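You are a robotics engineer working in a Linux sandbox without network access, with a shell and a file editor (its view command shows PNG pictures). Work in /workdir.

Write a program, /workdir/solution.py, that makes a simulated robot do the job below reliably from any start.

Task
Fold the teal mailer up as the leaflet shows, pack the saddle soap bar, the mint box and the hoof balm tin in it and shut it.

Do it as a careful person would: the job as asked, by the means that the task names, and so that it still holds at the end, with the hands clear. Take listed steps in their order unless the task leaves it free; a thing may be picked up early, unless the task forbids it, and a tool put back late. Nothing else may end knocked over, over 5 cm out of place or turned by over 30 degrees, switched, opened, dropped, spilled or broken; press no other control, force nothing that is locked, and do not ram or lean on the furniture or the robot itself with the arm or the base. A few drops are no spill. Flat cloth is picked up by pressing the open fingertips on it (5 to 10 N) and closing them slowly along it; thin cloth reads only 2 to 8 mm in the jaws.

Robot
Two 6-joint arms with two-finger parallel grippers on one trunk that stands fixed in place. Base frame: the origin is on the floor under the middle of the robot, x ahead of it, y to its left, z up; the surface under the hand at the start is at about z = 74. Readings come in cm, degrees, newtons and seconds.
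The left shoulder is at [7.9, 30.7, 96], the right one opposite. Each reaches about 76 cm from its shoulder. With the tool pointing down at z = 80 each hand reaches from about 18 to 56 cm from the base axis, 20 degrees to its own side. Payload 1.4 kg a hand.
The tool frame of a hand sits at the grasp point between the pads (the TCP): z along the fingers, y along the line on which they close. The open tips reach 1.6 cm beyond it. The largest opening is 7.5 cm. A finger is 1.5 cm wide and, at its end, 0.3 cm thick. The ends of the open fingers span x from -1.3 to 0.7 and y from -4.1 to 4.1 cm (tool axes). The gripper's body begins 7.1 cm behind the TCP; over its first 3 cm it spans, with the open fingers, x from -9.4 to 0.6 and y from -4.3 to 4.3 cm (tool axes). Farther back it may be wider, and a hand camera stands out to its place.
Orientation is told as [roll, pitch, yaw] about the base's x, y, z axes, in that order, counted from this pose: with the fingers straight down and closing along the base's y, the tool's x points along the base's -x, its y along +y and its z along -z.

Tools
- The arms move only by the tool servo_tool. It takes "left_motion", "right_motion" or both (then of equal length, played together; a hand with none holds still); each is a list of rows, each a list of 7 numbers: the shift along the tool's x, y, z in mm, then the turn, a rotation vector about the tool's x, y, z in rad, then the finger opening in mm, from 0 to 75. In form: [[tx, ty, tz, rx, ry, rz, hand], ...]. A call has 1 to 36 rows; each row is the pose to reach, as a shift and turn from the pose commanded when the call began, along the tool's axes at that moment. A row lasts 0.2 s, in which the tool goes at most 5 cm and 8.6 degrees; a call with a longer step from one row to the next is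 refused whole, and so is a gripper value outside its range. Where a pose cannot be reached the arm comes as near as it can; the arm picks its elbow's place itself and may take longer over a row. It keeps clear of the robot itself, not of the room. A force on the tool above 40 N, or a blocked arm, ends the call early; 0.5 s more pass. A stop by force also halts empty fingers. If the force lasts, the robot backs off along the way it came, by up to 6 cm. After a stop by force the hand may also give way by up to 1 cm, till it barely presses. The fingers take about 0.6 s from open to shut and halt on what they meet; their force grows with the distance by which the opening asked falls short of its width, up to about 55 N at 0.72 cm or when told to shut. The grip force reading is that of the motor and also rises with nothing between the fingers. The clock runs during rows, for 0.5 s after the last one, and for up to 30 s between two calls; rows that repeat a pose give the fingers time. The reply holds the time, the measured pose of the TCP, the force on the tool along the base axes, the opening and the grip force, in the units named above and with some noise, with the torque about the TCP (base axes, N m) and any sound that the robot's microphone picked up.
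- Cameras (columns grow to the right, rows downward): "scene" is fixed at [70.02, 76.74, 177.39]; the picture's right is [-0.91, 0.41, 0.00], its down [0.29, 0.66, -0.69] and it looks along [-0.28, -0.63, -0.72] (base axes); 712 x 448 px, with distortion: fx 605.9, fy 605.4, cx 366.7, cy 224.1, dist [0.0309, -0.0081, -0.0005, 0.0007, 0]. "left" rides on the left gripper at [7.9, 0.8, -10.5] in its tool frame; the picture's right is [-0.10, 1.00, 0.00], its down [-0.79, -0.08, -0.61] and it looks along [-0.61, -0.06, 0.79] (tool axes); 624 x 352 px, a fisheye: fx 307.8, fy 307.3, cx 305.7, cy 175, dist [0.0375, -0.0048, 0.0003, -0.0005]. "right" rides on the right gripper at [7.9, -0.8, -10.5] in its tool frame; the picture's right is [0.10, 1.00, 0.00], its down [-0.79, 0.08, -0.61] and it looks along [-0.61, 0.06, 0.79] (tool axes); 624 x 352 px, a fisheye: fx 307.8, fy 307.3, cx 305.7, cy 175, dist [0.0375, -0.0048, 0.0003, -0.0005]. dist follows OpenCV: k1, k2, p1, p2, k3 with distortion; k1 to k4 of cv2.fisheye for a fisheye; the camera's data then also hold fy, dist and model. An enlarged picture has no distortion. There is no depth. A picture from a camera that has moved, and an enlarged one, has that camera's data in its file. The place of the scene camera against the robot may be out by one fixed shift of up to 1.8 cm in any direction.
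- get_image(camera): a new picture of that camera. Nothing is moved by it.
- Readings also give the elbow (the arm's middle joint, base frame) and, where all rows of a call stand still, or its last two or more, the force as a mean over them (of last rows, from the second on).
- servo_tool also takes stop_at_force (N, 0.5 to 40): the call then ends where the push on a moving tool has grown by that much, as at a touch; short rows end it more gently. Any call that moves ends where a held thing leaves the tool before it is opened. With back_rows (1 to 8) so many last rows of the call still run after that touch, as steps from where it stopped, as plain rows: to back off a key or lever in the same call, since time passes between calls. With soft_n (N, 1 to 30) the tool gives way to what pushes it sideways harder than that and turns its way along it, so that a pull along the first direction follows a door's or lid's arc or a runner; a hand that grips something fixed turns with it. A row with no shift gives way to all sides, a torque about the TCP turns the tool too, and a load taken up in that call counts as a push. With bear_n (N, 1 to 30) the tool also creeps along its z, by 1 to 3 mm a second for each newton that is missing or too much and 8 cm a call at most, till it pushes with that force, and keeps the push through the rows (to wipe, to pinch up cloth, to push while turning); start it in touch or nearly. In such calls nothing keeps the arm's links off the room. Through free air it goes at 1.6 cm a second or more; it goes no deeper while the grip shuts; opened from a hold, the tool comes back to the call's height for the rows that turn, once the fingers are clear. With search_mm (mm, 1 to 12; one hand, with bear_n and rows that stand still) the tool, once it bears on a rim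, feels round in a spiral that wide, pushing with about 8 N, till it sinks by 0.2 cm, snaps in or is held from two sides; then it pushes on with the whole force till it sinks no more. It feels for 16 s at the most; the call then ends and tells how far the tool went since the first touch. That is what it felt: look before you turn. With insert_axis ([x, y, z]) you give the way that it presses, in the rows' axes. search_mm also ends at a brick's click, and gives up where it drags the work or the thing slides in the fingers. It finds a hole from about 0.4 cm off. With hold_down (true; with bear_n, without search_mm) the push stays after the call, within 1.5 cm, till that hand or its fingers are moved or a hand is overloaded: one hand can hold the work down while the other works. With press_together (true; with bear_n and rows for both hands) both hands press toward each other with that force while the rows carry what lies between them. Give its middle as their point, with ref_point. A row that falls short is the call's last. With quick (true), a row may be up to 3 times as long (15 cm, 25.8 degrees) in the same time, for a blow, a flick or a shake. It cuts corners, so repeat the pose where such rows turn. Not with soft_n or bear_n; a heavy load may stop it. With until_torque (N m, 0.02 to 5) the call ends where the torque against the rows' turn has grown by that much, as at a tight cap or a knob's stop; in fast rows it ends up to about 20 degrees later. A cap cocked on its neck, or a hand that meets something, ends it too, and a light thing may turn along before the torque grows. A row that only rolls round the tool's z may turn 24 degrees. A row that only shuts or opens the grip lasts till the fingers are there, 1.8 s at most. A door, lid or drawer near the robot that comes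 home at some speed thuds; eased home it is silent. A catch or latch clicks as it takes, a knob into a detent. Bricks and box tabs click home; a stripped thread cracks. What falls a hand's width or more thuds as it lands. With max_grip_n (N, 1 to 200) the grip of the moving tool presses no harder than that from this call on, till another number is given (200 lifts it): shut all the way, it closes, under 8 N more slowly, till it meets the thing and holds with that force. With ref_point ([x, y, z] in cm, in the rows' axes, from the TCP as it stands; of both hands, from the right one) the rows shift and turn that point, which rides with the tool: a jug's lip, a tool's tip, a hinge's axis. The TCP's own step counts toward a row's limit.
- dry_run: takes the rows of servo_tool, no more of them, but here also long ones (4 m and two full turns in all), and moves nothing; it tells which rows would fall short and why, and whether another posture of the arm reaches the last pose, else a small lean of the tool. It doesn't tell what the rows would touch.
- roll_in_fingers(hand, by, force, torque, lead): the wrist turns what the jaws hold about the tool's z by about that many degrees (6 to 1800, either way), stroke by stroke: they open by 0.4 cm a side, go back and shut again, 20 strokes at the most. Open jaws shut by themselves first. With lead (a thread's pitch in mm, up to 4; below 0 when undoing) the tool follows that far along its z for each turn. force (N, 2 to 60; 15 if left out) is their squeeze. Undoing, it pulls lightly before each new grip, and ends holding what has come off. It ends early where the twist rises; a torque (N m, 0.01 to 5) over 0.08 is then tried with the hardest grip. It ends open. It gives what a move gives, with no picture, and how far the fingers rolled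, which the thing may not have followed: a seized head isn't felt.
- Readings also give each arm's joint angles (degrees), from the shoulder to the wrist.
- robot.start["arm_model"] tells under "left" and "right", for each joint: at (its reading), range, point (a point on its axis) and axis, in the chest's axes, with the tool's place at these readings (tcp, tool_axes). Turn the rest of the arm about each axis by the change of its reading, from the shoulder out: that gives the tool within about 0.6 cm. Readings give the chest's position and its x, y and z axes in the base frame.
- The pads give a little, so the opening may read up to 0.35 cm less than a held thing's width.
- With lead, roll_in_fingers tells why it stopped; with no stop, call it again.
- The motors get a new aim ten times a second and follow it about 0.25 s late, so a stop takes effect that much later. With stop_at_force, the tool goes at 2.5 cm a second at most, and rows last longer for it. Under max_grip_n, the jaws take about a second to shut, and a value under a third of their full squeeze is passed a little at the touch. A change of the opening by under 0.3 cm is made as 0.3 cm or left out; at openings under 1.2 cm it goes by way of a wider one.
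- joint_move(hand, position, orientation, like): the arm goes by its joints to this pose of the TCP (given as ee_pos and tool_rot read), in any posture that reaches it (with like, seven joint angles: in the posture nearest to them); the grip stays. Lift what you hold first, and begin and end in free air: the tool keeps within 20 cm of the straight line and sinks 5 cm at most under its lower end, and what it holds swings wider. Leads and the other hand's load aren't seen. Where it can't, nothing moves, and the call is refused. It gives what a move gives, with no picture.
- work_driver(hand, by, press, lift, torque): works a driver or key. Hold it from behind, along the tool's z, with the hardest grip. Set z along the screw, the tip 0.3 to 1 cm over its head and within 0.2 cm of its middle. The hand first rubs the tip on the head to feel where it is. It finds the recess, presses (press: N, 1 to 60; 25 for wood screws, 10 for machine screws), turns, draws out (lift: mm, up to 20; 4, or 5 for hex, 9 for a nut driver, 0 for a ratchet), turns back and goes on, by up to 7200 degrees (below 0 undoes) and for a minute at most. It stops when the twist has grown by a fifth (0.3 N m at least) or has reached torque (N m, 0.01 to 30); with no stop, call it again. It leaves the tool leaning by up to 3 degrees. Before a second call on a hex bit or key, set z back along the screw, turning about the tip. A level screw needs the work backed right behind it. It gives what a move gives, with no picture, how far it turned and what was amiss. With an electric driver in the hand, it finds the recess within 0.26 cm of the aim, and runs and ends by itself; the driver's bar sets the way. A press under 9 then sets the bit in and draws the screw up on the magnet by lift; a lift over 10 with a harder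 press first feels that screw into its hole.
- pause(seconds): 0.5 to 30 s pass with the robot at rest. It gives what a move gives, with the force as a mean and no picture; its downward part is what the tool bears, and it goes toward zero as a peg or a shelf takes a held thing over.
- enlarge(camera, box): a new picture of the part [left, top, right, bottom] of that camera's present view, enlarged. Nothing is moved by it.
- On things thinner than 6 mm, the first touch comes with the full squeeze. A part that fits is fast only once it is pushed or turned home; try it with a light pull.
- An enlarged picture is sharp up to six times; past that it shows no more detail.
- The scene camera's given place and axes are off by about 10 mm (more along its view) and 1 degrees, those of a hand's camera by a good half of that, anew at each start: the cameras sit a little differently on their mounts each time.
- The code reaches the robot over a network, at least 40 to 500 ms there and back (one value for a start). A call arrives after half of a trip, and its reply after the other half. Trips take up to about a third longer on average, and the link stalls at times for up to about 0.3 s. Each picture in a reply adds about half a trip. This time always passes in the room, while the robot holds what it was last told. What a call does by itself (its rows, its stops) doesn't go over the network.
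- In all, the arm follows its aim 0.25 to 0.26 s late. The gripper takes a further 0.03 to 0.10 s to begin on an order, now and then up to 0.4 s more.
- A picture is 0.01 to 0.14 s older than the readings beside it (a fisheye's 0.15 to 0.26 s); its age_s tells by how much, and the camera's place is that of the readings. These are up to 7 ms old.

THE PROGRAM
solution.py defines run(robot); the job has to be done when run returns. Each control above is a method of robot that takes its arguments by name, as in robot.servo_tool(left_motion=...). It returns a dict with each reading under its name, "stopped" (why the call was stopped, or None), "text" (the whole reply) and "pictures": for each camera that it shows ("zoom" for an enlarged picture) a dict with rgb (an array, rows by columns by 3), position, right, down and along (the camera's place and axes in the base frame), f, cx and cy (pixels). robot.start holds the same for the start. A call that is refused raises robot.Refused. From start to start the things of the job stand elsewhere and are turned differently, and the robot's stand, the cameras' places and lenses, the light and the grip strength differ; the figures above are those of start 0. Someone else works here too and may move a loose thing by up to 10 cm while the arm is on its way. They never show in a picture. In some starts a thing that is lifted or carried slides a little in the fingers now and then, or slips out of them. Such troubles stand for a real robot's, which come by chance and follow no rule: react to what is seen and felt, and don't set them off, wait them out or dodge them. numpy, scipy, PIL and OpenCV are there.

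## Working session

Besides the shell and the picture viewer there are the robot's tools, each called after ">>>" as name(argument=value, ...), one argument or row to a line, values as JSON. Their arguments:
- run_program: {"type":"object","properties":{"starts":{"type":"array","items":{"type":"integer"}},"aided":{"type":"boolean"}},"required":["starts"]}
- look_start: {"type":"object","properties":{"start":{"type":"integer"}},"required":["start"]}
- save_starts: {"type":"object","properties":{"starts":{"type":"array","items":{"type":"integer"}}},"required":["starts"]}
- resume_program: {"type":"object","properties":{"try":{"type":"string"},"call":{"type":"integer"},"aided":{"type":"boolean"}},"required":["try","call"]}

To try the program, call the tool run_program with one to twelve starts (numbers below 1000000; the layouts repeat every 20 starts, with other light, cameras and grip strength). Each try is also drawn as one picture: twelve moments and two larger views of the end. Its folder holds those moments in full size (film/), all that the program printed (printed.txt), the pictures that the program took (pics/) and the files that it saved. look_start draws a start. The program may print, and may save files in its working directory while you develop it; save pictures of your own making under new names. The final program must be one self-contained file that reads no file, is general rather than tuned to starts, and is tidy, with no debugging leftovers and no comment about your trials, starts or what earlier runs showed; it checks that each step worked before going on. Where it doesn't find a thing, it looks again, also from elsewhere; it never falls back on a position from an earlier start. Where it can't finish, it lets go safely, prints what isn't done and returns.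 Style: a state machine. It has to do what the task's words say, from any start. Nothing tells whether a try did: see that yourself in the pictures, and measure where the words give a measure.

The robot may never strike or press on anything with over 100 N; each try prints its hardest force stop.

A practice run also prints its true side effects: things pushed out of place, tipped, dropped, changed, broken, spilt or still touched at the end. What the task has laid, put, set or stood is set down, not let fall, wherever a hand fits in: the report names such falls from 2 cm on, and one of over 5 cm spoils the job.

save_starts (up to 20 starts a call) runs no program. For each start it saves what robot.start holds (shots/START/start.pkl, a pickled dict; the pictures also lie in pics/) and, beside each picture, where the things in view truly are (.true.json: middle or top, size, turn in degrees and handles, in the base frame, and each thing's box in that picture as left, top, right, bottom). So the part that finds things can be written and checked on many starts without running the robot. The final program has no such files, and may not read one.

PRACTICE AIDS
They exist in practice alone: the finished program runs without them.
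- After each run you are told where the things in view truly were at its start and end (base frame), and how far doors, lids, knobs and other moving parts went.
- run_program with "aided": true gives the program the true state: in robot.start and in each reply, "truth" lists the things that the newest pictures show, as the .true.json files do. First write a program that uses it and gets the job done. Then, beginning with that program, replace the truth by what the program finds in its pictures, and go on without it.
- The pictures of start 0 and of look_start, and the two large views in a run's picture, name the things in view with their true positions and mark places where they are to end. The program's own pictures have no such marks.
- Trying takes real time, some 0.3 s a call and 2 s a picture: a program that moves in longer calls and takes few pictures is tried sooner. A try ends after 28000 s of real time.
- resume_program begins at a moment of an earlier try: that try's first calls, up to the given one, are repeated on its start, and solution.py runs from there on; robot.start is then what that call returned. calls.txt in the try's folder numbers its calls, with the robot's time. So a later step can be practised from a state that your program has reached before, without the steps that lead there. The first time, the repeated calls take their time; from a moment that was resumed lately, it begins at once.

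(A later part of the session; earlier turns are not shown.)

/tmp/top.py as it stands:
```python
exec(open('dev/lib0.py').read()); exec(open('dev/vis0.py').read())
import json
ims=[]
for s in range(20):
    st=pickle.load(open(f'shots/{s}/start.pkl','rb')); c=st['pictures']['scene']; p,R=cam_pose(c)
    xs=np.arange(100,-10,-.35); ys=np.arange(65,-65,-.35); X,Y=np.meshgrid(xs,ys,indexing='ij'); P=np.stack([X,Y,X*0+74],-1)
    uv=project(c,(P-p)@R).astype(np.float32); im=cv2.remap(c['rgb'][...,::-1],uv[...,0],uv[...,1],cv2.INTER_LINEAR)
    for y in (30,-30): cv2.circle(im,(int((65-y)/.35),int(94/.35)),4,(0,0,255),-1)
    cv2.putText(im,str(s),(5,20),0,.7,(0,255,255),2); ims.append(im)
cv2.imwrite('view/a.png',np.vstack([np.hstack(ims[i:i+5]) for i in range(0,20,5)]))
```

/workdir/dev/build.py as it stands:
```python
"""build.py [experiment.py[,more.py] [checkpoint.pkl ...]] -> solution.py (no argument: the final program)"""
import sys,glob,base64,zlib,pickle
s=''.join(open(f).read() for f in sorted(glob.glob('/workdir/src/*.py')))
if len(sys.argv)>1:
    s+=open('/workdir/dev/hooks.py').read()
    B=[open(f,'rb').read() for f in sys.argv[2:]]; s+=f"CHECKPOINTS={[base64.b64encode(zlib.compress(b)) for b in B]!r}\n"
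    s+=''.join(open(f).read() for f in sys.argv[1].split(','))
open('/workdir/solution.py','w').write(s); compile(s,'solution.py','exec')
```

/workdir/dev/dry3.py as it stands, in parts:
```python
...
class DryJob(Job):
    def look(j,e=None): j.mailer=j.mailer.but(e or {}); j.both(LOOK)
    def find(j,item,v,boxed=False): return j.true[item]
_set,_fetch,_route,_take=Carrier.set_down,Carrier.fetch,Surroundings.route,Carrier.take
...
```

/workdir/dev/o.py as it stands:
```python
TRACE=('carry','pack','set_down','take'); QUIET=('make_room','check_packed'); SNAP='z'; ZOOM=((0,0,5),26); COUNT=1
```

```bash
cd /workdir; export OMP_NUM_THREADS=1; sed -i 's/^    def find(j,item,v,boxed=False)/    def check_in_place(j,h): pass\n    def find(j,item,v,boxed=False)/' dev/dry3.py; timeout 500 python3 dev/dry3.py 100 10 2>&1 | cut -c1-170 | grep -v "set_down\|make_room" | head -70; echo > dev/o.py; python3 dev/build.py dev/w.py,dev/o.py
```

```text
100 yellow [51. 35.] 164
   take left [343.86  12.     7.5 ]
101 green [ 59. -28.] 53
   take right [ 2.06 20.    7.5 ]
   route carry r [-8.  0.  0.  0.] clear 3.1 0.2s
102 red [45. 38.] 102
   take left [101.68  12.     7.5 ]
103 yellow [33. 37.] 154
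   take left [334.36  12.     7.5 ]
104 red [57. 33.] 74
   take left [74.32 28.    7.5 ]
   route carry l [8. 0. 0. 0.] clear 4.3 0.2s
105 green [ 29. -25.] 71
   take right [71.64 12.    7.5 ]
106 red [30. 24.] 174
   fetched [30.28 23.79] [10.96 -4.88]
   take left [353.6  35.    7.5]
107 green [ 47. -33.] 88
   take right [-4.2 12.   7.5]
108 green [ 30. -20.] 43
   take right [52.72 12.    7.5 ]
109 yellow [57. 19.] 108
   take left [287.87  28.     7.5 ]
   route carry l [0. 0. 8. 0.] clear 4.3 0.2s
```

>>> run_program(
  starts=[40,41,42,43,44,45,46,47,48,49,50,51],
  aided=true,
)

```text
start 40: the program ran to its end; ended at 1748 s after 462 calls; force stops 0; side effects: none; picture: runs/113_start40/film.png
truly, at the start (base frame, cm): teal mailer middle [23.3, -9.7, 74.1], turned -127.0 degrees; saddle soap bar middle [62.7, 8.7, 74.9], turned -147.0 degrees; teal mailer inside top [23.6, -10.0, 74.3], turned -127.0 degrees; mint box middle [42.1, 12.4, 74.8], turned 122.0 degrees; hoof balm tin middle [26.0, -44.4, 74.9], turned 56.0 degrees; teal mailer left inner wall middle [35.0, 5.7, 74.1], turned to -0.0 degrees (shut 90.0, open 0.0); teal mailer lid middle [36.4, -19.7, 74.1], turned to -0.0 degrees (shut 90.0, open 0.0); teal mailer left wall top middle [33.0, 3.0, 74.1], turned to -0.0 degrees (shut 90.0, open 0.0); teal mailer right lid wing middle [30.1, -28.0, 74.1], turned to 0.0 degrees (shut 90.0, open 0.0); teal mailer left outer wall middle [30.9, 0.2, 74.1], turned to -0.0 degrees (shut 90.0, open 0.0); teal mailer back wall middle [29.9, -14.7, 74.1], turned to -0.0 degrees (shut 90.0, open 0.0); teal mailer left front ear middle [23.6, 4.2, 74.1], turned to -0.0 degrees (shut 90.0, open 0.0); teal mailer right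 back ear middle [23.0, -23.6, 74.1], turned to 0.0 degrees (shut 90.0, open 0.0); teal mailer tuck flap middle [42.6, -24.4, 74.1], turned to -0.0 degrees (shut 90.0, open 0.0); teal mailer left back ear middle [36.6, -5.7, 74.1], turned to 0.0 degrees (shut 90.0, open 0.0); teal mailer left lid wing middle [42.8, -11.3, 74.1], turned to 0.0 degrees (shut 90.0, open 0.0)
truly, at the end (base frame, cm): teal mailer middle [31.8, -3.5, 78.3], turned -89.0 degrees; saddle soap bar middle [52.5, 10.1, 74.9], turned -158.0 degrees; mint box middle [49.9, 24.9, 74.8], turned 174.0 degrees; teal mailer right front ear middle [32.9, -12.4, 82.4], turned to 89.5 degrees (shut 90.0, open 0.0); teal mailer right wall top middle [37.3, -12.4, 81.9], turned to 81.1 degrees (shut 90.0, open 0.0); teal mailer front wall middle [31.5, -3.5, 84.4], turned to 89.5 degrees (shut 90.0, open 0.0); teal mailer right inner wall middle [34.8, -12.0, 80.2], turned to 98.1 degrees (shut 90.0, open 0.0); teal mailer right outer wall middle [34.6, -12.7, 80.1], turned to 89.6 degrees (shut 90.0, open 0.0); teal mailer left wall top middle [36.9, 5.7, 81.9], turned to 86.1 degrees (shut 90.0, open 0.0); teal mailer right lid wing middle [45.1, -13.7, 76.7], turned to 6.6 degrees (shut 90.0, open 0.0); teal mailer back wall middle [37.4, -3.3, 75.8], turned to 89.4 degrees (shut 90.0, open 0.0); teal mailer left outer wall middle [34.2, 6.0, 80.1], turned to 89.6 degrees (shut 90.0, open 0.0); teal mailer left inner wall middle [34.3, 5.2, 80.2], turned to 93.2 degrees (shut 90.0, open 0.0); teal mailer lid middle [44.8, -3.2, 76.5], turned to -46.3 degrees (shut 90.0, open 0.0); teal mailer left lid wing middle [44.6, 7.3, 76.4], turned to -0.8 degrees (shut 90.0, open 0.0); teal mailer tuck flap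 middle [52.4, -3.0, 74.8], turned to 0.1 degrees (shut 90.0, open 0.0)
truly, parts that move: teal mailer left inner wall turns from 90 (shut) to 0 (open) degrees: -0 at the start, -0 to 106.7 on the way, 93.2 at the end; teal mailer lid turns from 90 (shut) to 0 (open) degrees: -0 at the start, -85.5 to 2.8 on the way, -46.3 at the end; teal mailer left wall top turns from 90 (shut) to 0 (open) degrees: -0 at the start, -0 to 99 on the way, 86.1 at the end; teal mailer right lid wing turns from 90 (shut) to 0 (open) degrees: 0 at the start, 0 to 23.9 on the way, 6.6 at the end; teal mailer left outer wall turns from 90 (shut) to 0 (open) degrees: -0 at the start, -0 to 90.5 on the way, 89.6 at the end; teal mailer back wall turns from 90 (shut) to 0 (open) degrees: -0 at the start, -0.2 to 158.6 on the way, 89.4 at the end; teal mailer left front ear turns from 90 (shut) to 0 (open) degrees: -0 at the start, -22 to 166 on the way, 89.4 at the end; teal mailer right back ear turns from 90 (shut) to 0 (open) degrees: 0 at the start, -69.8 to 153.8 on the way, 89.5 at the end

start 41: the program ran to its end; ended at 1065 s after 422 calls; force stops 0; side effects: none; picture: runs/113_start41/film.png
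truly, at the start (base frame, cm): teal mailer middle [22.1, -4.3, 74.1], turned -105.0 degrees; saddle soap bar middle [38.5, 22.3, 74.9], turned -6.0 degrees; teal mailer inside top [22.5, -4.4, 74.3], turned -105.0 degrees; mint box middle [20.4, 25.9, 74.8], turned -141.0 degrees; hoof balm tin middle [37.0, -32.6, 74.9], turned 38.0 degrees; teal mailer right back ear middle [27.2, -17.3, 74.1], turned to 0.0 degrees (shut 90.0, open 0.0); teal mailer left wall top middle [26.2, 11.1, 74.1], turned to -0.0 degrees (shut 90.0, open 0.0); teal mailer left inner wall middle [27.1, 14.4, 74.1], turned to -0.0 degrees (shut 90.0, open 0.0); teal mailer left back ear middle [32.9, 4.5, 74.1], turned to 0.0 degrees (shut 90.0, open 0.0); teal mailer back wall middle [30.2, -6.4, 74.1], turned to -0.0 degrees (shut 90.0, open 0.0); teal mailer right lid wing middle [35.4, -18.7, 74.1], turned to 0.0 degrees (shut 90.0, open 0.0); teal mailer left outer wall middle [25.3, 7.8, 74.1], turned to -0.0 degrees (shut 90.0, open 0.0); teal mailer lid middle [38.1, -8.5, 74.1], turned to -0.0 degrees (shut 90.0, open 0.0); teal mailer right outer wall middle [19.0, -16.4, 74.1], turned to -0.0 degrees (shut 90.0, open 0.0); teal mailer left lid wing middle [40.7, 1.6, 74.1], turned to 0.0 degrees (shut 90.0, open 0.0); teal mailer right wall top middle [18.1, -19.8, 74.1], turned to -0.0 degrees (shut 90.0, open 0.0)
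truly, at the end (base frame, cm): teal mailer left wall top middle [41.1, 5.5, 80.5], turned to 82.5 degrees (shut 90.0, open 0.0); teal mailer right wall top middle [41.1, -12.5, 80.5], turned to 82.1 degrees (shut 90.0, open 0.0); teal mailer left lid wing middle [41.2, 4.7, 77.9], turned to 90.6 degrees (shut 90.0, open 0.0); teal mailer right lid wing middle [41.3, -11.7, 77.9], turned to 89.1 degrees (shut 90.0, open 0.0); teal mailer left outer wall middle [41.1, 5.9, 77.3], turned to 89.6 degrees (shut 90.0, open 0.0); teal mailer right outer wall middle [41.1, -12.8, 77.3], turned to 89.6 degrees (shut 90.0, open 0.0); teal mailer left inner wall middle [41.1, 5.1, 77.5], turned to 96.8 degrees (shut 90.0, open 0.0); teal mailer right inner wall middle [41.1, -12.1, 77.5], turned to 97.2 degrees (shut 90.0, open 0.0); teal mailer lid middle [41.1, -3.5, 80.2], turned to 91.5 degrees (shut 90.0, open 0.0); teal mailer front wall middle [35.9, -3.5, 77.3], turned to 89.2 degrees (shut 90.0, open 0.0); teal mailer tuck flap middle [36.2, -3.5, 77.2], turned to 88.1 degrees (shut 90.0, open 0.0); teal mailer back wall middle [46.2, -3.5, 77.3], turned to 91.2 degrees (shut 90.0, open 0.0); mailer leaflet middle [68.7, -10.5, 87.3], turned -86.0 degrees
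truly, parts that move: teal mailer right back ear turns from 90 (shut) to 0 (open) degrees: 0 at the start, -38.7 to 154.7 on the way, 89.5 at the end; teal mailer left wall top turns from 90 (shut) to 0 (open) degrees: -0 at the start, -0 to 99.5 on the way, 82.5 at the end; teal mailer left inner wall turns from 90 (shut) to 0 (open) degrees: -0 at the start, -0 to 98.4 on the way, 96.8 at the end; teal mailer left back ear turns from 90 (shut) to 0 (open) degrees: 0 at the start, -38.7 to 155.1 on the way, 89.5 at the end; teal mailer back wall turns from 90 (shut) to 0 (open) degrees: -0 at the start, -0.1 to 149.7 on the way, 91.2 at the end; teal mailer right lid wing turns from 90 (shut) to 0 (open) degrees: 0 at the start, 0 to 153.4 on the way, 89.1 at the end; teal mailer left outer wall turns from 90 (shut) to 0 (open) degrees: -0 at the start, -0 to 90.5 on the way, 89.6 at the end; teal mailer lid turns from 90 (shut) to 0 (open) degrees: -0 at the start, -76.3 to 91.5 on the way, 91.5 at the end

start 42: the program ran to its end; ended at 1110 s after 424 calls; force stops 0; side effects: none; picture: runs/113_start42/film.png
truly, at the start (base frame, cm): teal mailer middle [34.2, 9.2, 74.1], turned -88.0 degrees; saddle soap bar middle [41.1, 51.0, 74.9], turned 147.0 degrees; teal mailer inside top [34.6, 9.2, 74.3], turned -88.0 degrees; mint box middle [48.9, 35.1, 74.8], turned 125.0 degrees; hoof balm tin middle [42.7, -18.8, 74.9], turned -44.0 degrees; teal mailer right front ear middle [26.5, -2.4, 74.1], turned to -0.0 degrees (shut 90.0, open 0.0); teal mailer left inner wall middle [33.5, 28.5, 74.1], turned to -0.0 degrees (shut 90.0, open 0.0); teal mailer left wall top middle [33.6, 25.1, 74.1], turned to -0.0 degrees (shut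 90.0, open 0.0); teal mailer left outer wall middle [33.8, 21.6, 74.1], turned to -0.0 degrees (shut 90.0, open 0.0); teal mailer left front ear middle [25.7, 20.1, 74.1], turned to -0.0 degrees (shut 90.0, open 0.0); teal mailer right outer wall middle [34.7, -3.3, 74.1], turned to -0.0 degrees (shut 90.0, open 0.0); teal mailer right wall top middle [34.8, -6.8, 74.1], turned to -0.0 degrees (shut 90.0, open 0.0); teal mailer front wall middle [26.0, 8.8, 74.1], turned to 0.0 degrees (shut 90.0, open 0.0); teal mailer right inner wall middle [35.0, -10.2, 74.1], turned to -0.0 degrees (shut 90.0, open 0.0); teal mailer left back ear middle [42.0, 20.7, 74.1], turned to 0.0 degrees (shut 90.0, open 0.0); teal mailer right back ear middle [42.8, -1.8, 74.1], turned to 0.0 degrees (shut 90.0, open 0.0)
truly, at the end (base frame, cm): teal mailer right wall top middle [39.5, -9.6, 80.5], turned to 80.8 degrees (shut 90.0, open 0.0); teal mailer left wall top middle [39.1, 8.4, 80.5], turned to 81.6 degrees (shut 90.0, open 0.0); teal mailer right lid wing middle [39.6, -8.8, 77.9], turned to 89.1 degrees (shut 90.0, open 0.0); teal mailer left lid wing middle [39.3, 7.5, 77.9], turned to 91.5 degrees (shut 90.0, open 0.0); teal mailer right outer wall middle [39.5, -9.9, 77.3], turned to 89.6 degrees (shut 90.0, open 0.0); teal mailer left outer wall middle [39.1, 8.8, 77.3], turned to 89.6 degrees (shut 90.0, open 0.0); teal mailer right inner wall middle [39.4, -9.2, 77.5], turned to 98.4 degrees (shut 90.0, open 0.0); teal mailer left inner wall middle [39.1, 8.0, 77.5], turned to 97.6 degrees (shut 90.0, open 0.0); teal mailer lid middle [39.3, -0.6, 80.2], turned to 91.4 degrees (shut 90.0, open 0.0); teal mailer front wall middle [34.1, -0.7, 77.3], turned to 89.2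 degrees (shut 90.0, open 0.0); mailer leaflet middle [74.1, 5.2, 87.3], turned -98.0 degrees
truly, parts that move: teal mailer right front ear turns from 90 (shut) to 0 (open) degrees: -0 at the start, -49.5 to 166.9 on the way, 89.5 at the end; teal mailer left inner wall turns from 90 (shut) to 0 (open) degrees: -0 at the start, -0 to 102.9 on the way, 97.6 at the end; teal mailer left wall top turns from 90 (shut) to 0 (open) degrees: -0 at the start, -0 to 99.4 on the way, 81.6 at the end; teal mailer left outer wall turns from 90 (shut) to 0 (open) degrees: -0 at the start, -0 to 90.5 on the way, 89.6 at the end; teal mailer left front ear turns from 90 (shut) to 0 (open) degrees: -0 at the start, -49.5 to 168.9 on the way, 89.5 at the end; teal mailer right outer wall turns from 90 (shut) to 0 (open) degrees: -0 at the start, -0 to 90.5 on the way, 89.6 at the end; teal mailer right wall top turns from 90 (shut) to 0 (open) degrees: -0 at the start, -0 to 99.4 on the way, 80.8 at the end; teal mailer front wall turns from 90 (shut) to 0 (open) degrees: 0 at the start, 0 to 152.5 on the way, 89.2 at the end

start 43: the program ran to its end; ended at 1136 s after 432 calls; force stops 0; side effects: none; picture: runs/113_start43/film.png
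truly, at the start (base frame, cm): teal mailer middle [25.2, 0.0, 74.1], turned -106.0 degrees; saddle soap bar middle [54.7, 31.5, 74.9], turned -75.0 degrees; teal mailer inside top [25.6, -0.2, 74.3], turned -106.0 degrees; mint box middle [48.2, 19.9, 74.8], turned 176.0 degrees; hoof balm tin middle [27.1, -41.9, 74.9], turned -137.0 degrees; teal mailer right back ear middle [29.9, -13.1, 74.1], turned to 0.0 degrees (shut 90.0, open 0.0); teal mailer right lid wing middle [38.0, -14.7, 74.1], turned to 0.0 degrees (shut 90.0, open 0.0); teal mailer back wall middle [33.2, -2.4, 74.1], turned to -0.0 degrees (shut 90.0, open 0.0); teal mailer right outer wall middle [21.7, -12.0, 74.1], turned to -0.0 degrees (shut 90.0, open 0.0); teal mailer lid middle [41.0, -4.6, 74.1], turned to -0.0 degrees (shut 90.0, open 0.0); teal mailer right wall top middle [20.7, -15.4, 74.1], turned to -0.0 degrees (shut 90.0, open 0.0); teal mailer right inner wall middle [19.8, -18.7, 74.1], turned to -0.0 degrees (shut 90.0, open 0.0); teal mailer tuck flap middle [48.4, -6.8, 74.1], turned to -0.0 degrees (shut 90.0, open 0.0); teal mailer right front ear middle [14.2, -8.6, 74.1], turned to -0.0 degrees (shut 90.0, open 0.0); teal mailer left back ear middle [36.2, 8.5, 74.1], turned to 0.0 degrees (shut 90.0, open 0.0); teal mailer front wall middle [17.2, 2.3, 74.1], turned to 0.0 degrees (shut 90.0, open 0.0)
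truly, at the end (base frame, cm): teal mailer left wall top middle [38.3, 8.3, 80.5], turned to 80.7 degrees (shut 90.0, open 0.0); teal mailer right wall top middle [37.6, -9.7, 80.5], turned to 81.2 degrees (shut 90.0, open 0.0); teal mailer left lid wing middle [38.4, 7.5, 77.9], turned to 89.7 degrees (shut 90.0, open 0.0); teal mailer left outer wall middle [38.3, 8.7, 77.3], turned to 89.6 degrees (shut 90.0, open 0.0); teal mailer left inner wall middle [38.3, 7.9, 77.5], turned to 98.6 degrees (shut 90.0, open 0.0); teal mailer right lid wing middle [37.8, -8.8, 77.9], turned to 91.5 degrees (shut 90.0, open 0.0); teal mailer right outer wall middle [37.6, -10.0, 77.3], turned to 89.6 degrees (shut 90.0, open 0.0); teal mailer right inner wall middle [37.6, -9.3, 77.5], turned to 98.1 degrees (shut 90.0, open 0.0); teal mailer lid middle [38.0, -0.7, 80.2], turned to 91.4 degrees (shut 90.0, open 0.0); teal mailer front wall middle [32.8, -0.5, 77.3], turned to 89.2 degrees (shut 90.0, open 0.0); teal mailer tuck flap middle [33.1, -0.5, 77.2], turned to 88.2 degrees (shut 90.0, open 0.0); teal mailer back wall middle [43.0, -0.9, 77.3], turned to 91.2 degrees (shut 90.0, open 0.0); mailer leaflet middle [68.0, -0.1, 87.3], turned -88.0 degrees
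truly, parts that move: teal mailer right back ear turns from 90 (shut) to 0 (open) degrees: 0 at the start, -72.5 to 150.7 on the way, 89.5 at the end; teal mailer right lid wing turns from 90 (shut) to 0 (open) degrees: 0 at the start, 0 to 158.1 on the way, 91.5 at the end; teal mailer back wall turns from 90 (shut) to 0 (open) degrees: -0 at the start, -0.2 to 159.4 on the way, 91.2 at the end; teal mailer right outer wall turns from 90 (shut) to 0 (open) degrees: -0 at the start, -0.1 to 90.5 on the way, 89.6 at the end; teal mailer lid turns from 90 (shut) to 0 (open) degrees: -0 at the start, -87.4 to 91.5 on the way, 91.4 at the end; teal mailer right wall top turns from 90 (shut) to 0 (open) degrees: -0 at the start, -0 to 99.5 on the way, 81.2 at the end; teal mailer right inner wall turns from 90 (shut) to 0 (open) degrees: -0 at the start, -0 to 107.2 on the way, 98.1 at the end; teal mailer tuck flap turns from 90 (shut) to 0 (open) degrees: -0 at the start, -1 to 141.4 on the way, 88.2 at the end

start 44: the program ran to its end; ended at 2230 s after 659 calls; force stops 0; side effects: none; picture: runs/113_start44/film.png
truly, at the start (base frame, cm): teal mailer middle [28.5, 1.9, 74.1], turned -127.0 degrees; saddle soap bar middle [53.1, 22.9, 74.9], turned -68.0 degrees; teal mailer inside top [28.8, 1.6, 74.3], turned -127.0 degrees; mint box middle [24.1, 24.9, 74.8], turned -44.0 degrees; hoof balm tin middle [42.1, -35.9, 74.9], turned -6.0 degrees; teal mailer left wall top middle [38.1, 14.6, 74.1], turned to -0.0 degrees (shut 90.0, open 0.0); teal mailer right back ear middle [28.2, -12.0, 74.1], turned to 0.0 degrees (shut 90.0, open 0.0); teal mailer left inner wall middle [40.1, 17.3, 74.1], turned to -0.0 degrees (shut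 90.0, open 0.0); teal mailer left outer wall middle [36.0, 11.9, 74.1], turned to -0.0 degrees (shut 90.0, open 0.0); teal mailer left front ear middle [28.7, 15.8, 74.1], turned to -0.0 degrees (shut 90.0, open 0.0); teal mailer back wall middle [35.1, -3.1, 74.1], turned to -0.0 degrees (shut 90.0, open 0.0); teal mailer right lid wing middle [35.3, -16.4, 74.1], turned to 0.0 degrees (shut 90.0, open 0.0); teal mailer lid middle [41.6, -8.0, 74.1], turned to -0.0 degrees (shut 90.0, open 0.0); teal mailer right outer wall middle [21.0, -8.1, 74.1], turned to -0.0 degrees (shut 90.0, open 0.0); teal mailer right wall top middle [18.9, -10.9, 74.1], turned to -0.0 degrees (shut 90.0, open 0.0); teal mailer left back ear middle [41.8, 6.0, 74.1], turned to 0.0 degrees (shut 90.0, open 0.0)
truly, at the end (base frame, cm): teal mailer middle [36.4, 0.5, 74.1], turned -89.0 degrees; saddle soap bar middle [36.3, 5.5, 75.2], turned 0.0 degrees; mint box middle [37.3, 0.9, 75.1], turned -2.0 degrees; hoof balm tin middle [37.3, -3.8, 75.2], turned 98.0 degrees; teal mailer right inner wall middle [36.7, -11.1, 80.8], turned to 56.3 degrees (shut 90.0, open 0.0); teal mailer left lid wing middle [35.9, 8.6, 81.2], turned to 91.5 degrees (shut 90.0, open 0.0); teal mailer right lid wing middle [36.3, -7.7, 81.2], turned to 91.4 degrees (shut 90.0, open 0.0); teal mailer left wall top middle [36.2, 9.5, 80.5], turned to 88.5 degrees (shut 90.0, open 0.0); teal mailer right wall top middle [36.7, -13.6, 78.7], turned to 47.1 degrees (shut 90.0, open 0.0); teal mailer left outer wall middle [36.2, 9.8, 77.3], turned to 89.6 degrees (shut 90.0, open 0.0); teal mailer right front ear middle [33.7, -8.3, 77.1], turned to 96.7 degrees (shut 90.0, open 0.0); teal mailer right outer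 wall middle [36.7, -11.2, 76.2], turned to 41.2 degrees (shut 90.0, open 0.0); teal mailer tuck flap middle [32.4, 0.4, 83.1], turned to 107.1 degrees (shut 90.0, open 0.0); teal mailer lid middle [37.3, 0.5, 83.2], turned to 57.0 degrees (shut 90.0, open 0.0); teal mailer front wall middle [31.3, 0.4, 77.3], turned to 90.6 degrees (shut 90.0, open 0.0); mailer leaflet middle [73.5, -11.6, 87.3], turned -93.0 degrees
truly, parts that move: teal mailer left wall top turns from 90 (shut) to 0 (open) degrees: -0 at the start, -0 to 99.2 on the way, 88.5 at the end; teal mailer right back ear turns from 90 (shut) to 0 (open) degrees: 0 at the start, -71.6 to 149.4 on the way, 86 at the end; teal mailer left inner wall turns from 90 (shut) to 0 (open) degrees: -0 at the start, -0 to 101.4 on the way, 90.9 at the end; teal mailer left outer wall turns from 90 (shut) to 0 (open) degrees: -0 at the start, -0 to 90.5 on the way, 89.6 at the end; teal mailer left front ear turns from 90 (shut) to 0 (open) degrees: -0 at the start, -35.5 to 169.7 on the way, 89.5 at the end; teal mailer back wall turns from 90 (shut) to 0 (open) degrees: -0 at the start, -0.2 to 159.1 on the way, 90.2 at the end; teal mailer right lid wing turns from 90 (shut) to 0 (open) degrees: 0 at the start, 0 to 172 on the way, 91.4 at the end; teal mailer lid turns from 90 (shut) to 0 (open) degrees: -0 at the start, -85.9 to 86.2 on the way, 57 at the end

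start 45: the program ran to its end; ended at 1135 s after 434 calls; force stops 0; side effects: none; picture: runs/113_start45/film.png
truly, at the start (base frame, cm): teal mailer middle [28.3, 13.3, 74.1], turned -108.0 degrees; saddle soap bar middle [25.3, 42.3, 74.9], turned 120.0 degrees; teal mailer inside top [28.7, 13.2, 74.3], turned -108.0 degrees; mint box middle [46.2, 44.2, 74.8], turned 177.0 degrees; hoof balm tin middle [38.7, -12.9, 74.9], turned -73.0 degrees; teal mailer right outer wall middle [24.4, 1.4, 74.1], turned to -0.0 degrees (shut 90.0, open 0.0); teal mailer left inner wall middle [34.4, 31.7, 74.1], turned to -0.0 degrees (shut 90.0, open 0.0); teal mailer right wall top middle [23.3, -1.9, 74.1], turned to -0.0 degrees (shut 90.0, open 0.0); teal mailer right back ear middle [32.6, 0.0, 74.1], turned to 0.0 degrees (shut 90.0, open 0.0); teal mailer right inner wall middle [22.3, -5.1, 74.1], turned to -0.0 degrees (shut 90.0, open 0.0); teal mailer left wall top middle [33.4, 28.5, 74.1], turned to -0.0 degrees (shut 90.0, open 0.0); teal mailer left front ear middle [24.1, 26.5, 74.1], turned to -0.0 degrees (shut 90.0, open 0.0); teal mailer right front ear middle [17.1, 5.2, 74.1], turned to -0.0 degrees (shut 90.0, open 0.0); teal mailer left outer wall middle [32.3, 25.2, 74.1], turned to -0.0 degrees (shut 90.0, open 0.0); teal mailer right lid wing middle [40.6, -1.9, 74.1], turned to 0.0 degrees (shut 90.0, open 0.0); teal mailer back wall middle [36.2, 10.7, 74.1], turned to -0.0 degrees (shut 90.0, open 0.0)
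truly, at the end (base frame, cm): teal mailer right wall top middle [40.3, -9.4, 80.5], turned to 81.5 degrees (shut 90.0, open 0.0); teal mailer left wall top middle [40.3, 8.6, 80.5], turned to 80.0 degrees (shut 90.0, open 0.0); teal mailer right lid wing middle [40.4, -8.6, 77.9], turned to 90.6 degrees (shut 90.0, open 0.0); teal mailer left lid wing middle [40.4, 7.8, 77.9], turned to 90.8 degrees (shut 90.0, open 0.0); teal mailer left outer wall middle [40.3, 9.0, 77.3], turned to 89.6 degrees (shut 90.0, open 0.0); teal mailer right outer wall middle [40.3, -9.7, 77.3], turned to 89.6 degrees (shut 90.0, open 0.0); teal mailer left inner wall middle [40.3, 8.3, 77.5], turned to 99.2 degrees (shut 90.0, open 0.0); teal mailer right inner wall middle [40.3, -9.0, 77.5], turned to 97.8 degrees (shut 90.0, open 0.0); teal mailer lid middle [40.3, -0.4, 80.2], turned to 91.4 degrees (shut 90.0, open 0.0); teal mailer front wall middle [35.1, -0.4, 77.3], turned to 89.2 degrees (shut 90.0, open 0.0); teal mailer back wall middle [45.3, -0.4, 77.3], turned to 91.2 degrees (shut 90.0, open 0.0); mailer leaflet middle [73.8, 5.1, 87.3], turned -91.0 degrees
truly, parts that move: teal mailer right outer wall turns from 90 (shut) to 0 (open) degrees: -0 at the start, -0 to 90.5 on the way, 89.6 at the end; teal mailer left inner wall turns from 90 (shut) to 0 (open) degrees: -0 at the start, -0 to 105.5 on the way, 99.2 at the end; teal mailer right wall top turns from 90 (shut) to 0 (open) degrees: -0 at the start, -0 to 98.9 on the way, 81.5 at the end; teal mailer right back ear turns from 90 (shut) to 0 (open) degrees: 0 at the start, -57.7 to 152.1 on the way, 89.5 at the end; teal mailer right inner wall turns from 90 (shut) to 0 (open) degrees: -0 at the start,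 -0 to 103.8 on the way, 97.8 at the end; teal mailer left wall top turns from 90 (shut) to 0 (open) degrees: -0 at the start, -0 to 98.2 on the way, 80 at the end; teal mailer left front ear turns from 90 (shut) to 0 (open) degrees: -0 at the start, -35.4 to 172 on the way, 89.5 at the end; teal mailer right front ear turns from 90 (shut) to 0 (open) degrees: -0 at the start, -35.4 to 165.3 on the way, 89.5 at the end

start 46: the program ran to its end; ended at 1106 s after 409 calls; force stops 0; side effects: none; picture: runs/113_start46/film.png
truly, at the start (base frame, cm): teal mailer middle [37.4, 12.2, 74.1], turned -78.0 degrees; saddle soap bar middle [50.7, 35.1, 74.9], turned -104.0 degrees; teal mailer inside top [37.8, 12.3, 74.3], turned -78.0 degrees; mint box middle [44.7, 51.2, 74.8], turned -71.0 degrees; hoof balm tin middle [58.2, -5.8, 74.9], turned -14.0 degrees; teal mailer right front ear middle [31.8, -0.5, 74.1], turned to -0.0 degrees (shut 90.0, open 0.0); teal mailer left inner wall middle [33.3, 31.2, 74.1], turned to -0.0 degrees (shut 90.0, open 0.0); teal mailer left wall top middle [34.1, 27.9, 74.1], turned to -0.0 degrees (shut 90.0, open 0.0); teal mailer front wall middle [29.3, 10.5, 74.1], turned to 0.0 degrees (shut 90.0, open 0.0); teal mailer right outer wall middle [40.1, 0.0, 74.1], turned to -0.0 degrees (shut 90.0, open 0.0); teal mailer left outer wall middle [34.8, 24.4, 74.1], turned to -0.0 degrees (shut 90.0, open 0.0); teal mailer right wall top middle [40.8, -3.4, 74.1], turned to -0.0 degrees (shut 90.0, open 0.0); teal mailer right inner wall middle [41.5, -6.7, 74.1], turned to -0.0 degrees (shut 90.0, open 0.0); teal mailer left front ear middle [27.1, 21.5, 74.1], turned to -0.0 degrees (shut 90.0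, open 0.0); teal mailer left back ear middle [43.0, 24.9, 74.1], turned to 0.0 degrees (shut 90.0, open 0.0); teal mailer right back ear middle [47.8, 2.9, 74.1], turned to 0.0 degrees (shut 90.0, open 0.0)
truly, at the end (base frame, cm): teal mailer right wall top middle [38.9, -9.9, 80.5], turned to 80.8 degrees (shut 90.0, open 0.0); teal mailer left wall top middle [39.4, 8.1, 80.5], turned to 80.8 degrees (shut 90.0, open 0.0); teal mailer right lid wing middle [39.1, -9.1, 77.9], turned to 89.4 degrees (shut 90.0, open 0.0); teal mailer right outer wall middle [38.9, -10.2, 77.3], turned to 89.6 degrees (shut 90.0, open 0.0); teal mailer right inner wall middle [38.9, -9.5, 77.5], turned to 98.4 degrees (shut 90.0, open 0.0); teal mailer left lid wing middle [39.5, 7.3, 77.9], turned to 90.7 degrees (shut 90.0, open 0.0); teal mailer left outer wall middle [39.4, 8.4, 77.3], turned to 89.6 degrees (shut 90.0, open 0.0); teal mailer left inner wall middle [39.4, 7.7, 77.5], turned to 98.5 degrees (shut 90.0, open 0.0); teal mailer lid middle [39.2, -0.9, 80.2], turned to 91.4 degrees (shut 90.0, open 0.0); teal mailer front wall middle [34.0, -0.8, 77.3], turned to 89.2 degrees (shut 90.0, open 0.0); teal mailer tuck flap middle [34.3, -0.8, 77.2], turned to 88.2 degrees (shut 90.0, open 0.0); teal mailer back wall middle [44.2, -1.0, 77.3], turned to 91.2 degrees (shut 90.0, open 0.0)
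truly, parts that move: teal mailer right front ear turns from 90 (shut) to 0 (open) degrees: -0 at the start, -33 to 172 on the way, 89.5 at the end; teal mailer left inner wall turns from 90 (shut) to 0 (open) degrees: -0 at the start, -0 to 103.6 on the way, 98.5 at the end; teal mailer left wall top turns from 90 (shut) to 0 (open) degrees: -0 at the start, -0 to 99.4 on the way, 80.8 at the end; teal mailer front wall turns from 90 (shut) to 0 (open) degrees: 0 at the start, 0 to 148.3 on the way, 89.2 at the end; teal mailer right outer wall turns from 90 (shut) to 0 (open) degrees: -0 at the start, -0 to 90.7 on the way, 89.6 at the end; teal mailer left outer wall turns from 90 (shut) to 0 (open) degrees: -0 at the start, -0 to 90.5 on the way, 89.6 at the end; teal mailer right wall top turns from 90 (shut) to 0 (open) degrees: -0 at the start, -0 to 98.8 on the way, 80.8 at the end; teal mailer right inner wall turns from 90 (shut) to 0 (open) degrees: -0 at the start, -0 to 100 on the way, 98.4 at the end

start 47: the program ran to its end; ended at 997 s after 385 calls; force stops 0; side effects: none; picture: runs/113_start47/film.png
truly, at the start (base frame, cm): teal mailer middle [38.3, -1.0, 74.1], turned -90.0 degrees; saddle soap bar middle [64.7, 21.2, 74.9], turned -48.0 degrees; teal mailer inside top [38.7, -1.0, 74.3], turned -90.0 degrees; mint box middle [52.5, 30.1, 74.8], turned 78.0 degrees; hoof balm tin middle [36.5, -51.7, 74.9], turned 162.0 degrees; teal mailer left front ear middle [30.2, 10.3, 74.1], turned to -0.0 degrees (shut 90.0, open 0.0); teal mailer left outer wall middle [38.3, 11.5, 74.1], turned to -0.0 degrees (shut 90.0, open 0.0); teal mailer left wall top middle [38.3, 15.0, 74.1], turned to -0.0 degrees (shut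 90.0, open 0.0); teal mailer left inner wall middle [38.4, 18.4, 74.1], turned to -0.0 degrees (shut 90.0, open 0.0); teal mailer front wall middle [30.0, -1.0, 74.1], turned to 0.0 degrees (shut 90.0, open 0.0); teal mailer left back ear middle [46.5, 10.2, 74.1], turned to 0.0 degrees (shut 90.0, open 0.0); teal mailer right front ear middle [30.0, -12.2, 74.1], turned to -0.0 degrees (shut 90.0, open 0.0); teal mailer right outer wall middle [38.2, -13.5, 74.1], turned to -0.0 degrees (shut 90.0, open 0.0); teal mailer right wall top middle [38.2, -17.0, 74.1], turned to -0.0 degrees (shut 90.0, open 0.0); teal mailer right inner wall middle [38.2, -20.4, 74.1], turned to -0.0 degrees (shut 90.0, open 0.0); teal mailer back wall middle [46.6, -1.0, 74.1], turned to -0.0 degrees (shut 90.0, open 0.0)
truly, at the end (base frame, cm): teal mailer left wall top middle [39.4, 8.6, 80.5], turned to 80.2 degrees (shut 90.0, open 0.0); teal mailer right wall top middle [38.7, -9.4, 80.5], turned to 82.2 degrees (shut 90.0, open 0.0); teal mailer left lid wing middle [39.5, 7.8, 77.9], turned to 89.5 degrees (shut 90.0, open 0.0); teal mailer left outer wall middle [39.4, 9.0, 77.3], turned to 89.6 degrees (shut 90.0, open 0.0); teal mailer left inner wall middle [39.4, 8.3, 77.5], turned to 99.0 degrees (shut 90.0, open 0.0); teal mailer right lid wing middle [38.8, -8.6, 77.9], turned to 90.4 degrees (shut 90.0, open 0.0); teal mailer right outer wall middle [38.7, -9.7, 77.3], turned to 89.6 degrees (shut 90.0, open 0.0); teal mailer right inner wall middle [38.7, -9.0, 77.5], turned to 97.0 degrees (shut 90.0, open 0.0); teal mailer lid middle [39.1, -0.4, 80.2], turned to 91.4 degrees (shut 90.0, open 0.0); teal mailer front wall middle [33.8, -0.2, 77.3], turned to 89.2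 degrees (shut 90.0, open 0.0)
truly, parts that move: teal mailer left front ear turns from 90 (shut) to 0 (open) degrees: -0 at the start, -47.4 to 171.1 on the way, 89.5 at the end; teal mailer left outer wall turns from 90 (shut) to 0 (open) degrees: -0 at the start, -0 to 90.6 on the way, 89.6 at the end; teal mailer left wall top turns from 90 (shut) to 0 (open) degrees: -0 at the start, -0 to 99.4 on the way, 80.2 at the end; teal mailer left inner wall turns from 90 (shut) to 0 (open) degrees: -0 at the start, -0 to 106.5 on the way, 99 at the end; teal mailer front wall turns from 90 (shut) to 0 (open) degrees: 0 at the start, 0 to 151.9 on the way, 89.2 at the end; teal mailer left back ear turns from 90 (shut) to 0 (open) degrees: 0 at the start, -58.4 to 162.7 on the way, 89.5 at the end; teal mailer right front ear turns from 90 (shut) to 0 (open) degrees: -0 at the start, -47.4 to 172 on the way, 89.5 at the end; teal mailer right outer wall turns from 90 (shut) to 0 (open) degrees: -0 at the start, -0 to 90.6 on the way, 89.6 at the end

start 48: the program ran to its end; ended at 1117 s after 418 calls; force stops 0; side effects: none; picture: runs/113_start48/film.png
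truly, at the start (base frame, cm): teal mailer middle [35.4, -6.7, 74.1], turned -123.0 degrees; saddle soap bar middle [54.4, 21.2, 74.9], turned -51.0 degrees; teal mailer inside top [35.7, -6.9, 74.3], turned -123.0 degrees; mint box middle [29.9, 14.4, 74.8], turned 143.0 degrees; hoof balm tin middle [47.3, -35.0, 74.9], turned -69.0 degrees; teal mailer right outer wall middle [28.6, -17.1, 74.1], turned to -0.0 degrees (shut 90.0, open 0.0); teal mailer right wall top middle [26.7, -20.1, 74.1], turned to -0.0 degrees (shut 90.0, open 0.0); teal mailer right front ear middle [22.4, -11.6, 74.1], turned to -0.0 degrees (shut 90.0, open 0.0); teal mailer right back ear middle [36.1, -20.6, 74.1], turned to 0.0 degrees (shut 90.0, open 0.0); teal mailer front wall middle [28.5, -2.2, 74.1], turned to 0.0 degrees (shut 90.0, open 0.0); teal mailer right inner wall middle [24.8, -22.9, 74.1], turned to -0.0 degrees (shut 90.0, open 0.0); teal mailer back wall middle [42.4, -11.2, 74.1], turned to -0.0 degrees (shut 90.0, open 0.0); teal mailer left front ear middle [34.7, 7.2, 74.1], turned to -0.0 degrees (shut 90.0, open 0.0); teal mailer right lid wing middle [43.4, -24.5, 74.1], turned to 0.0 degrees (shut 90.0, open 0.0); teal mailer lid middle [49.2, -15.7, 74.1], turned to -0.0 degrees (shut 90.0, open 0.0); teal mailer left outer wall middle [42.3, 3.8, 74.1], turned to -0.0 degrees (shut 90.0, open 0.0)
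truly, at the end (base frame, cm): teal mailer left wall top middle [38.6, 7.9, 80.5], turned to 81.5 degrees (shut 90.0, open 0.0); teal mailer right wall top middle [37.6, -10.1, 80.5], turned to 81.2 degrees (shut 90.0, open 0.0); teal mailer left lid wing middle [38.7, 7.1, 77.9], turned to 90.5 degrees (shut 90.0, open 0.0); teal mailer right lid wing middle [37.8, -9.2, 77.9], turned to 91.4 degrees (shut 90.0, open 0.0); teal mailer left outer wall middle [38.7, 8.2, 77.3], turned to 89.6 degrees (shut 90.0, open 0.0); teal mailer right outer wall middle [37.6, -10.4, 77.3], turned to 89.6 degrees (shut 90.0, open 0.0); teal mailer left inner wall middle [38.6, 7.5, 77.5], turned to 97.8 degrees (shut 90.0, open 0.0); teal mailer right inner wall middle [37.6, -9.7, 77.5], turned to 98.1 degrees (shut 90.0, open 0.0); teal mailer lid middle [38.1, -1.1, 80.3], turned to 91.0 degrees (shut 90.0, open 0.0); teal mailer tuck flap middle [33.4, -0.8, 77.3], turned to 92.6 degrees (shut 90.0, open 0.0); teal mailer front wall middle [32.9, -0.8, 77.3], turned to 89.3 degrees (shut 90.0, open 0.0); mailer leaflet middle [74.2, 1.5, 87.3], turned -86.0 degrees
truly, parts that move: teal mailer right outer wall turns from 90 (shut) to 0 (open) degrees: -0 at the start, -0 to 90.6 on the way, 89.6 at the end; teal mailer right wall top turns from 90 (shut) to 0 (open) degrees: -0 at the start, -0 to 98.3 on the way, 81.2 at the end; teal mailer right front ear turns from 90 (shut) to 0 (open) degrees: -0 at the start, -40 to 171.4 on the way, 89.5 at the end; teal mailer right back ear turns from 90 (shut) to 0 (open) degrees: 0 at the start, -48.2 to 150.9 on the way, 89.5 at the end; teal mailer front wall turns from 90 (shut) to 0 (open) degrees: 0 at the start, 0 to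 150 on the way, 89.3 at the end; teal mailer right inner wall turns from 90 (shut) to 0 (open) degrees: -0 at the start, -0 to 105.7 on the way, 98.1 at the end; teal mailer back wall turns from 90 (shut) to 0 (open) degrees: -0 at the start, -0.2 to 152.3 on the way, 91.2 at the end; teal mailer left front ear turns from 90 (shut) to 0 (open) degrees: -0 at the start, -40 to 170 on the way, 89.5 at the end

start 49: the program ran to its end; ended at 1366 s after 461 calls; force stops 0; side effects: none; picture: runs/113_start49/film.png
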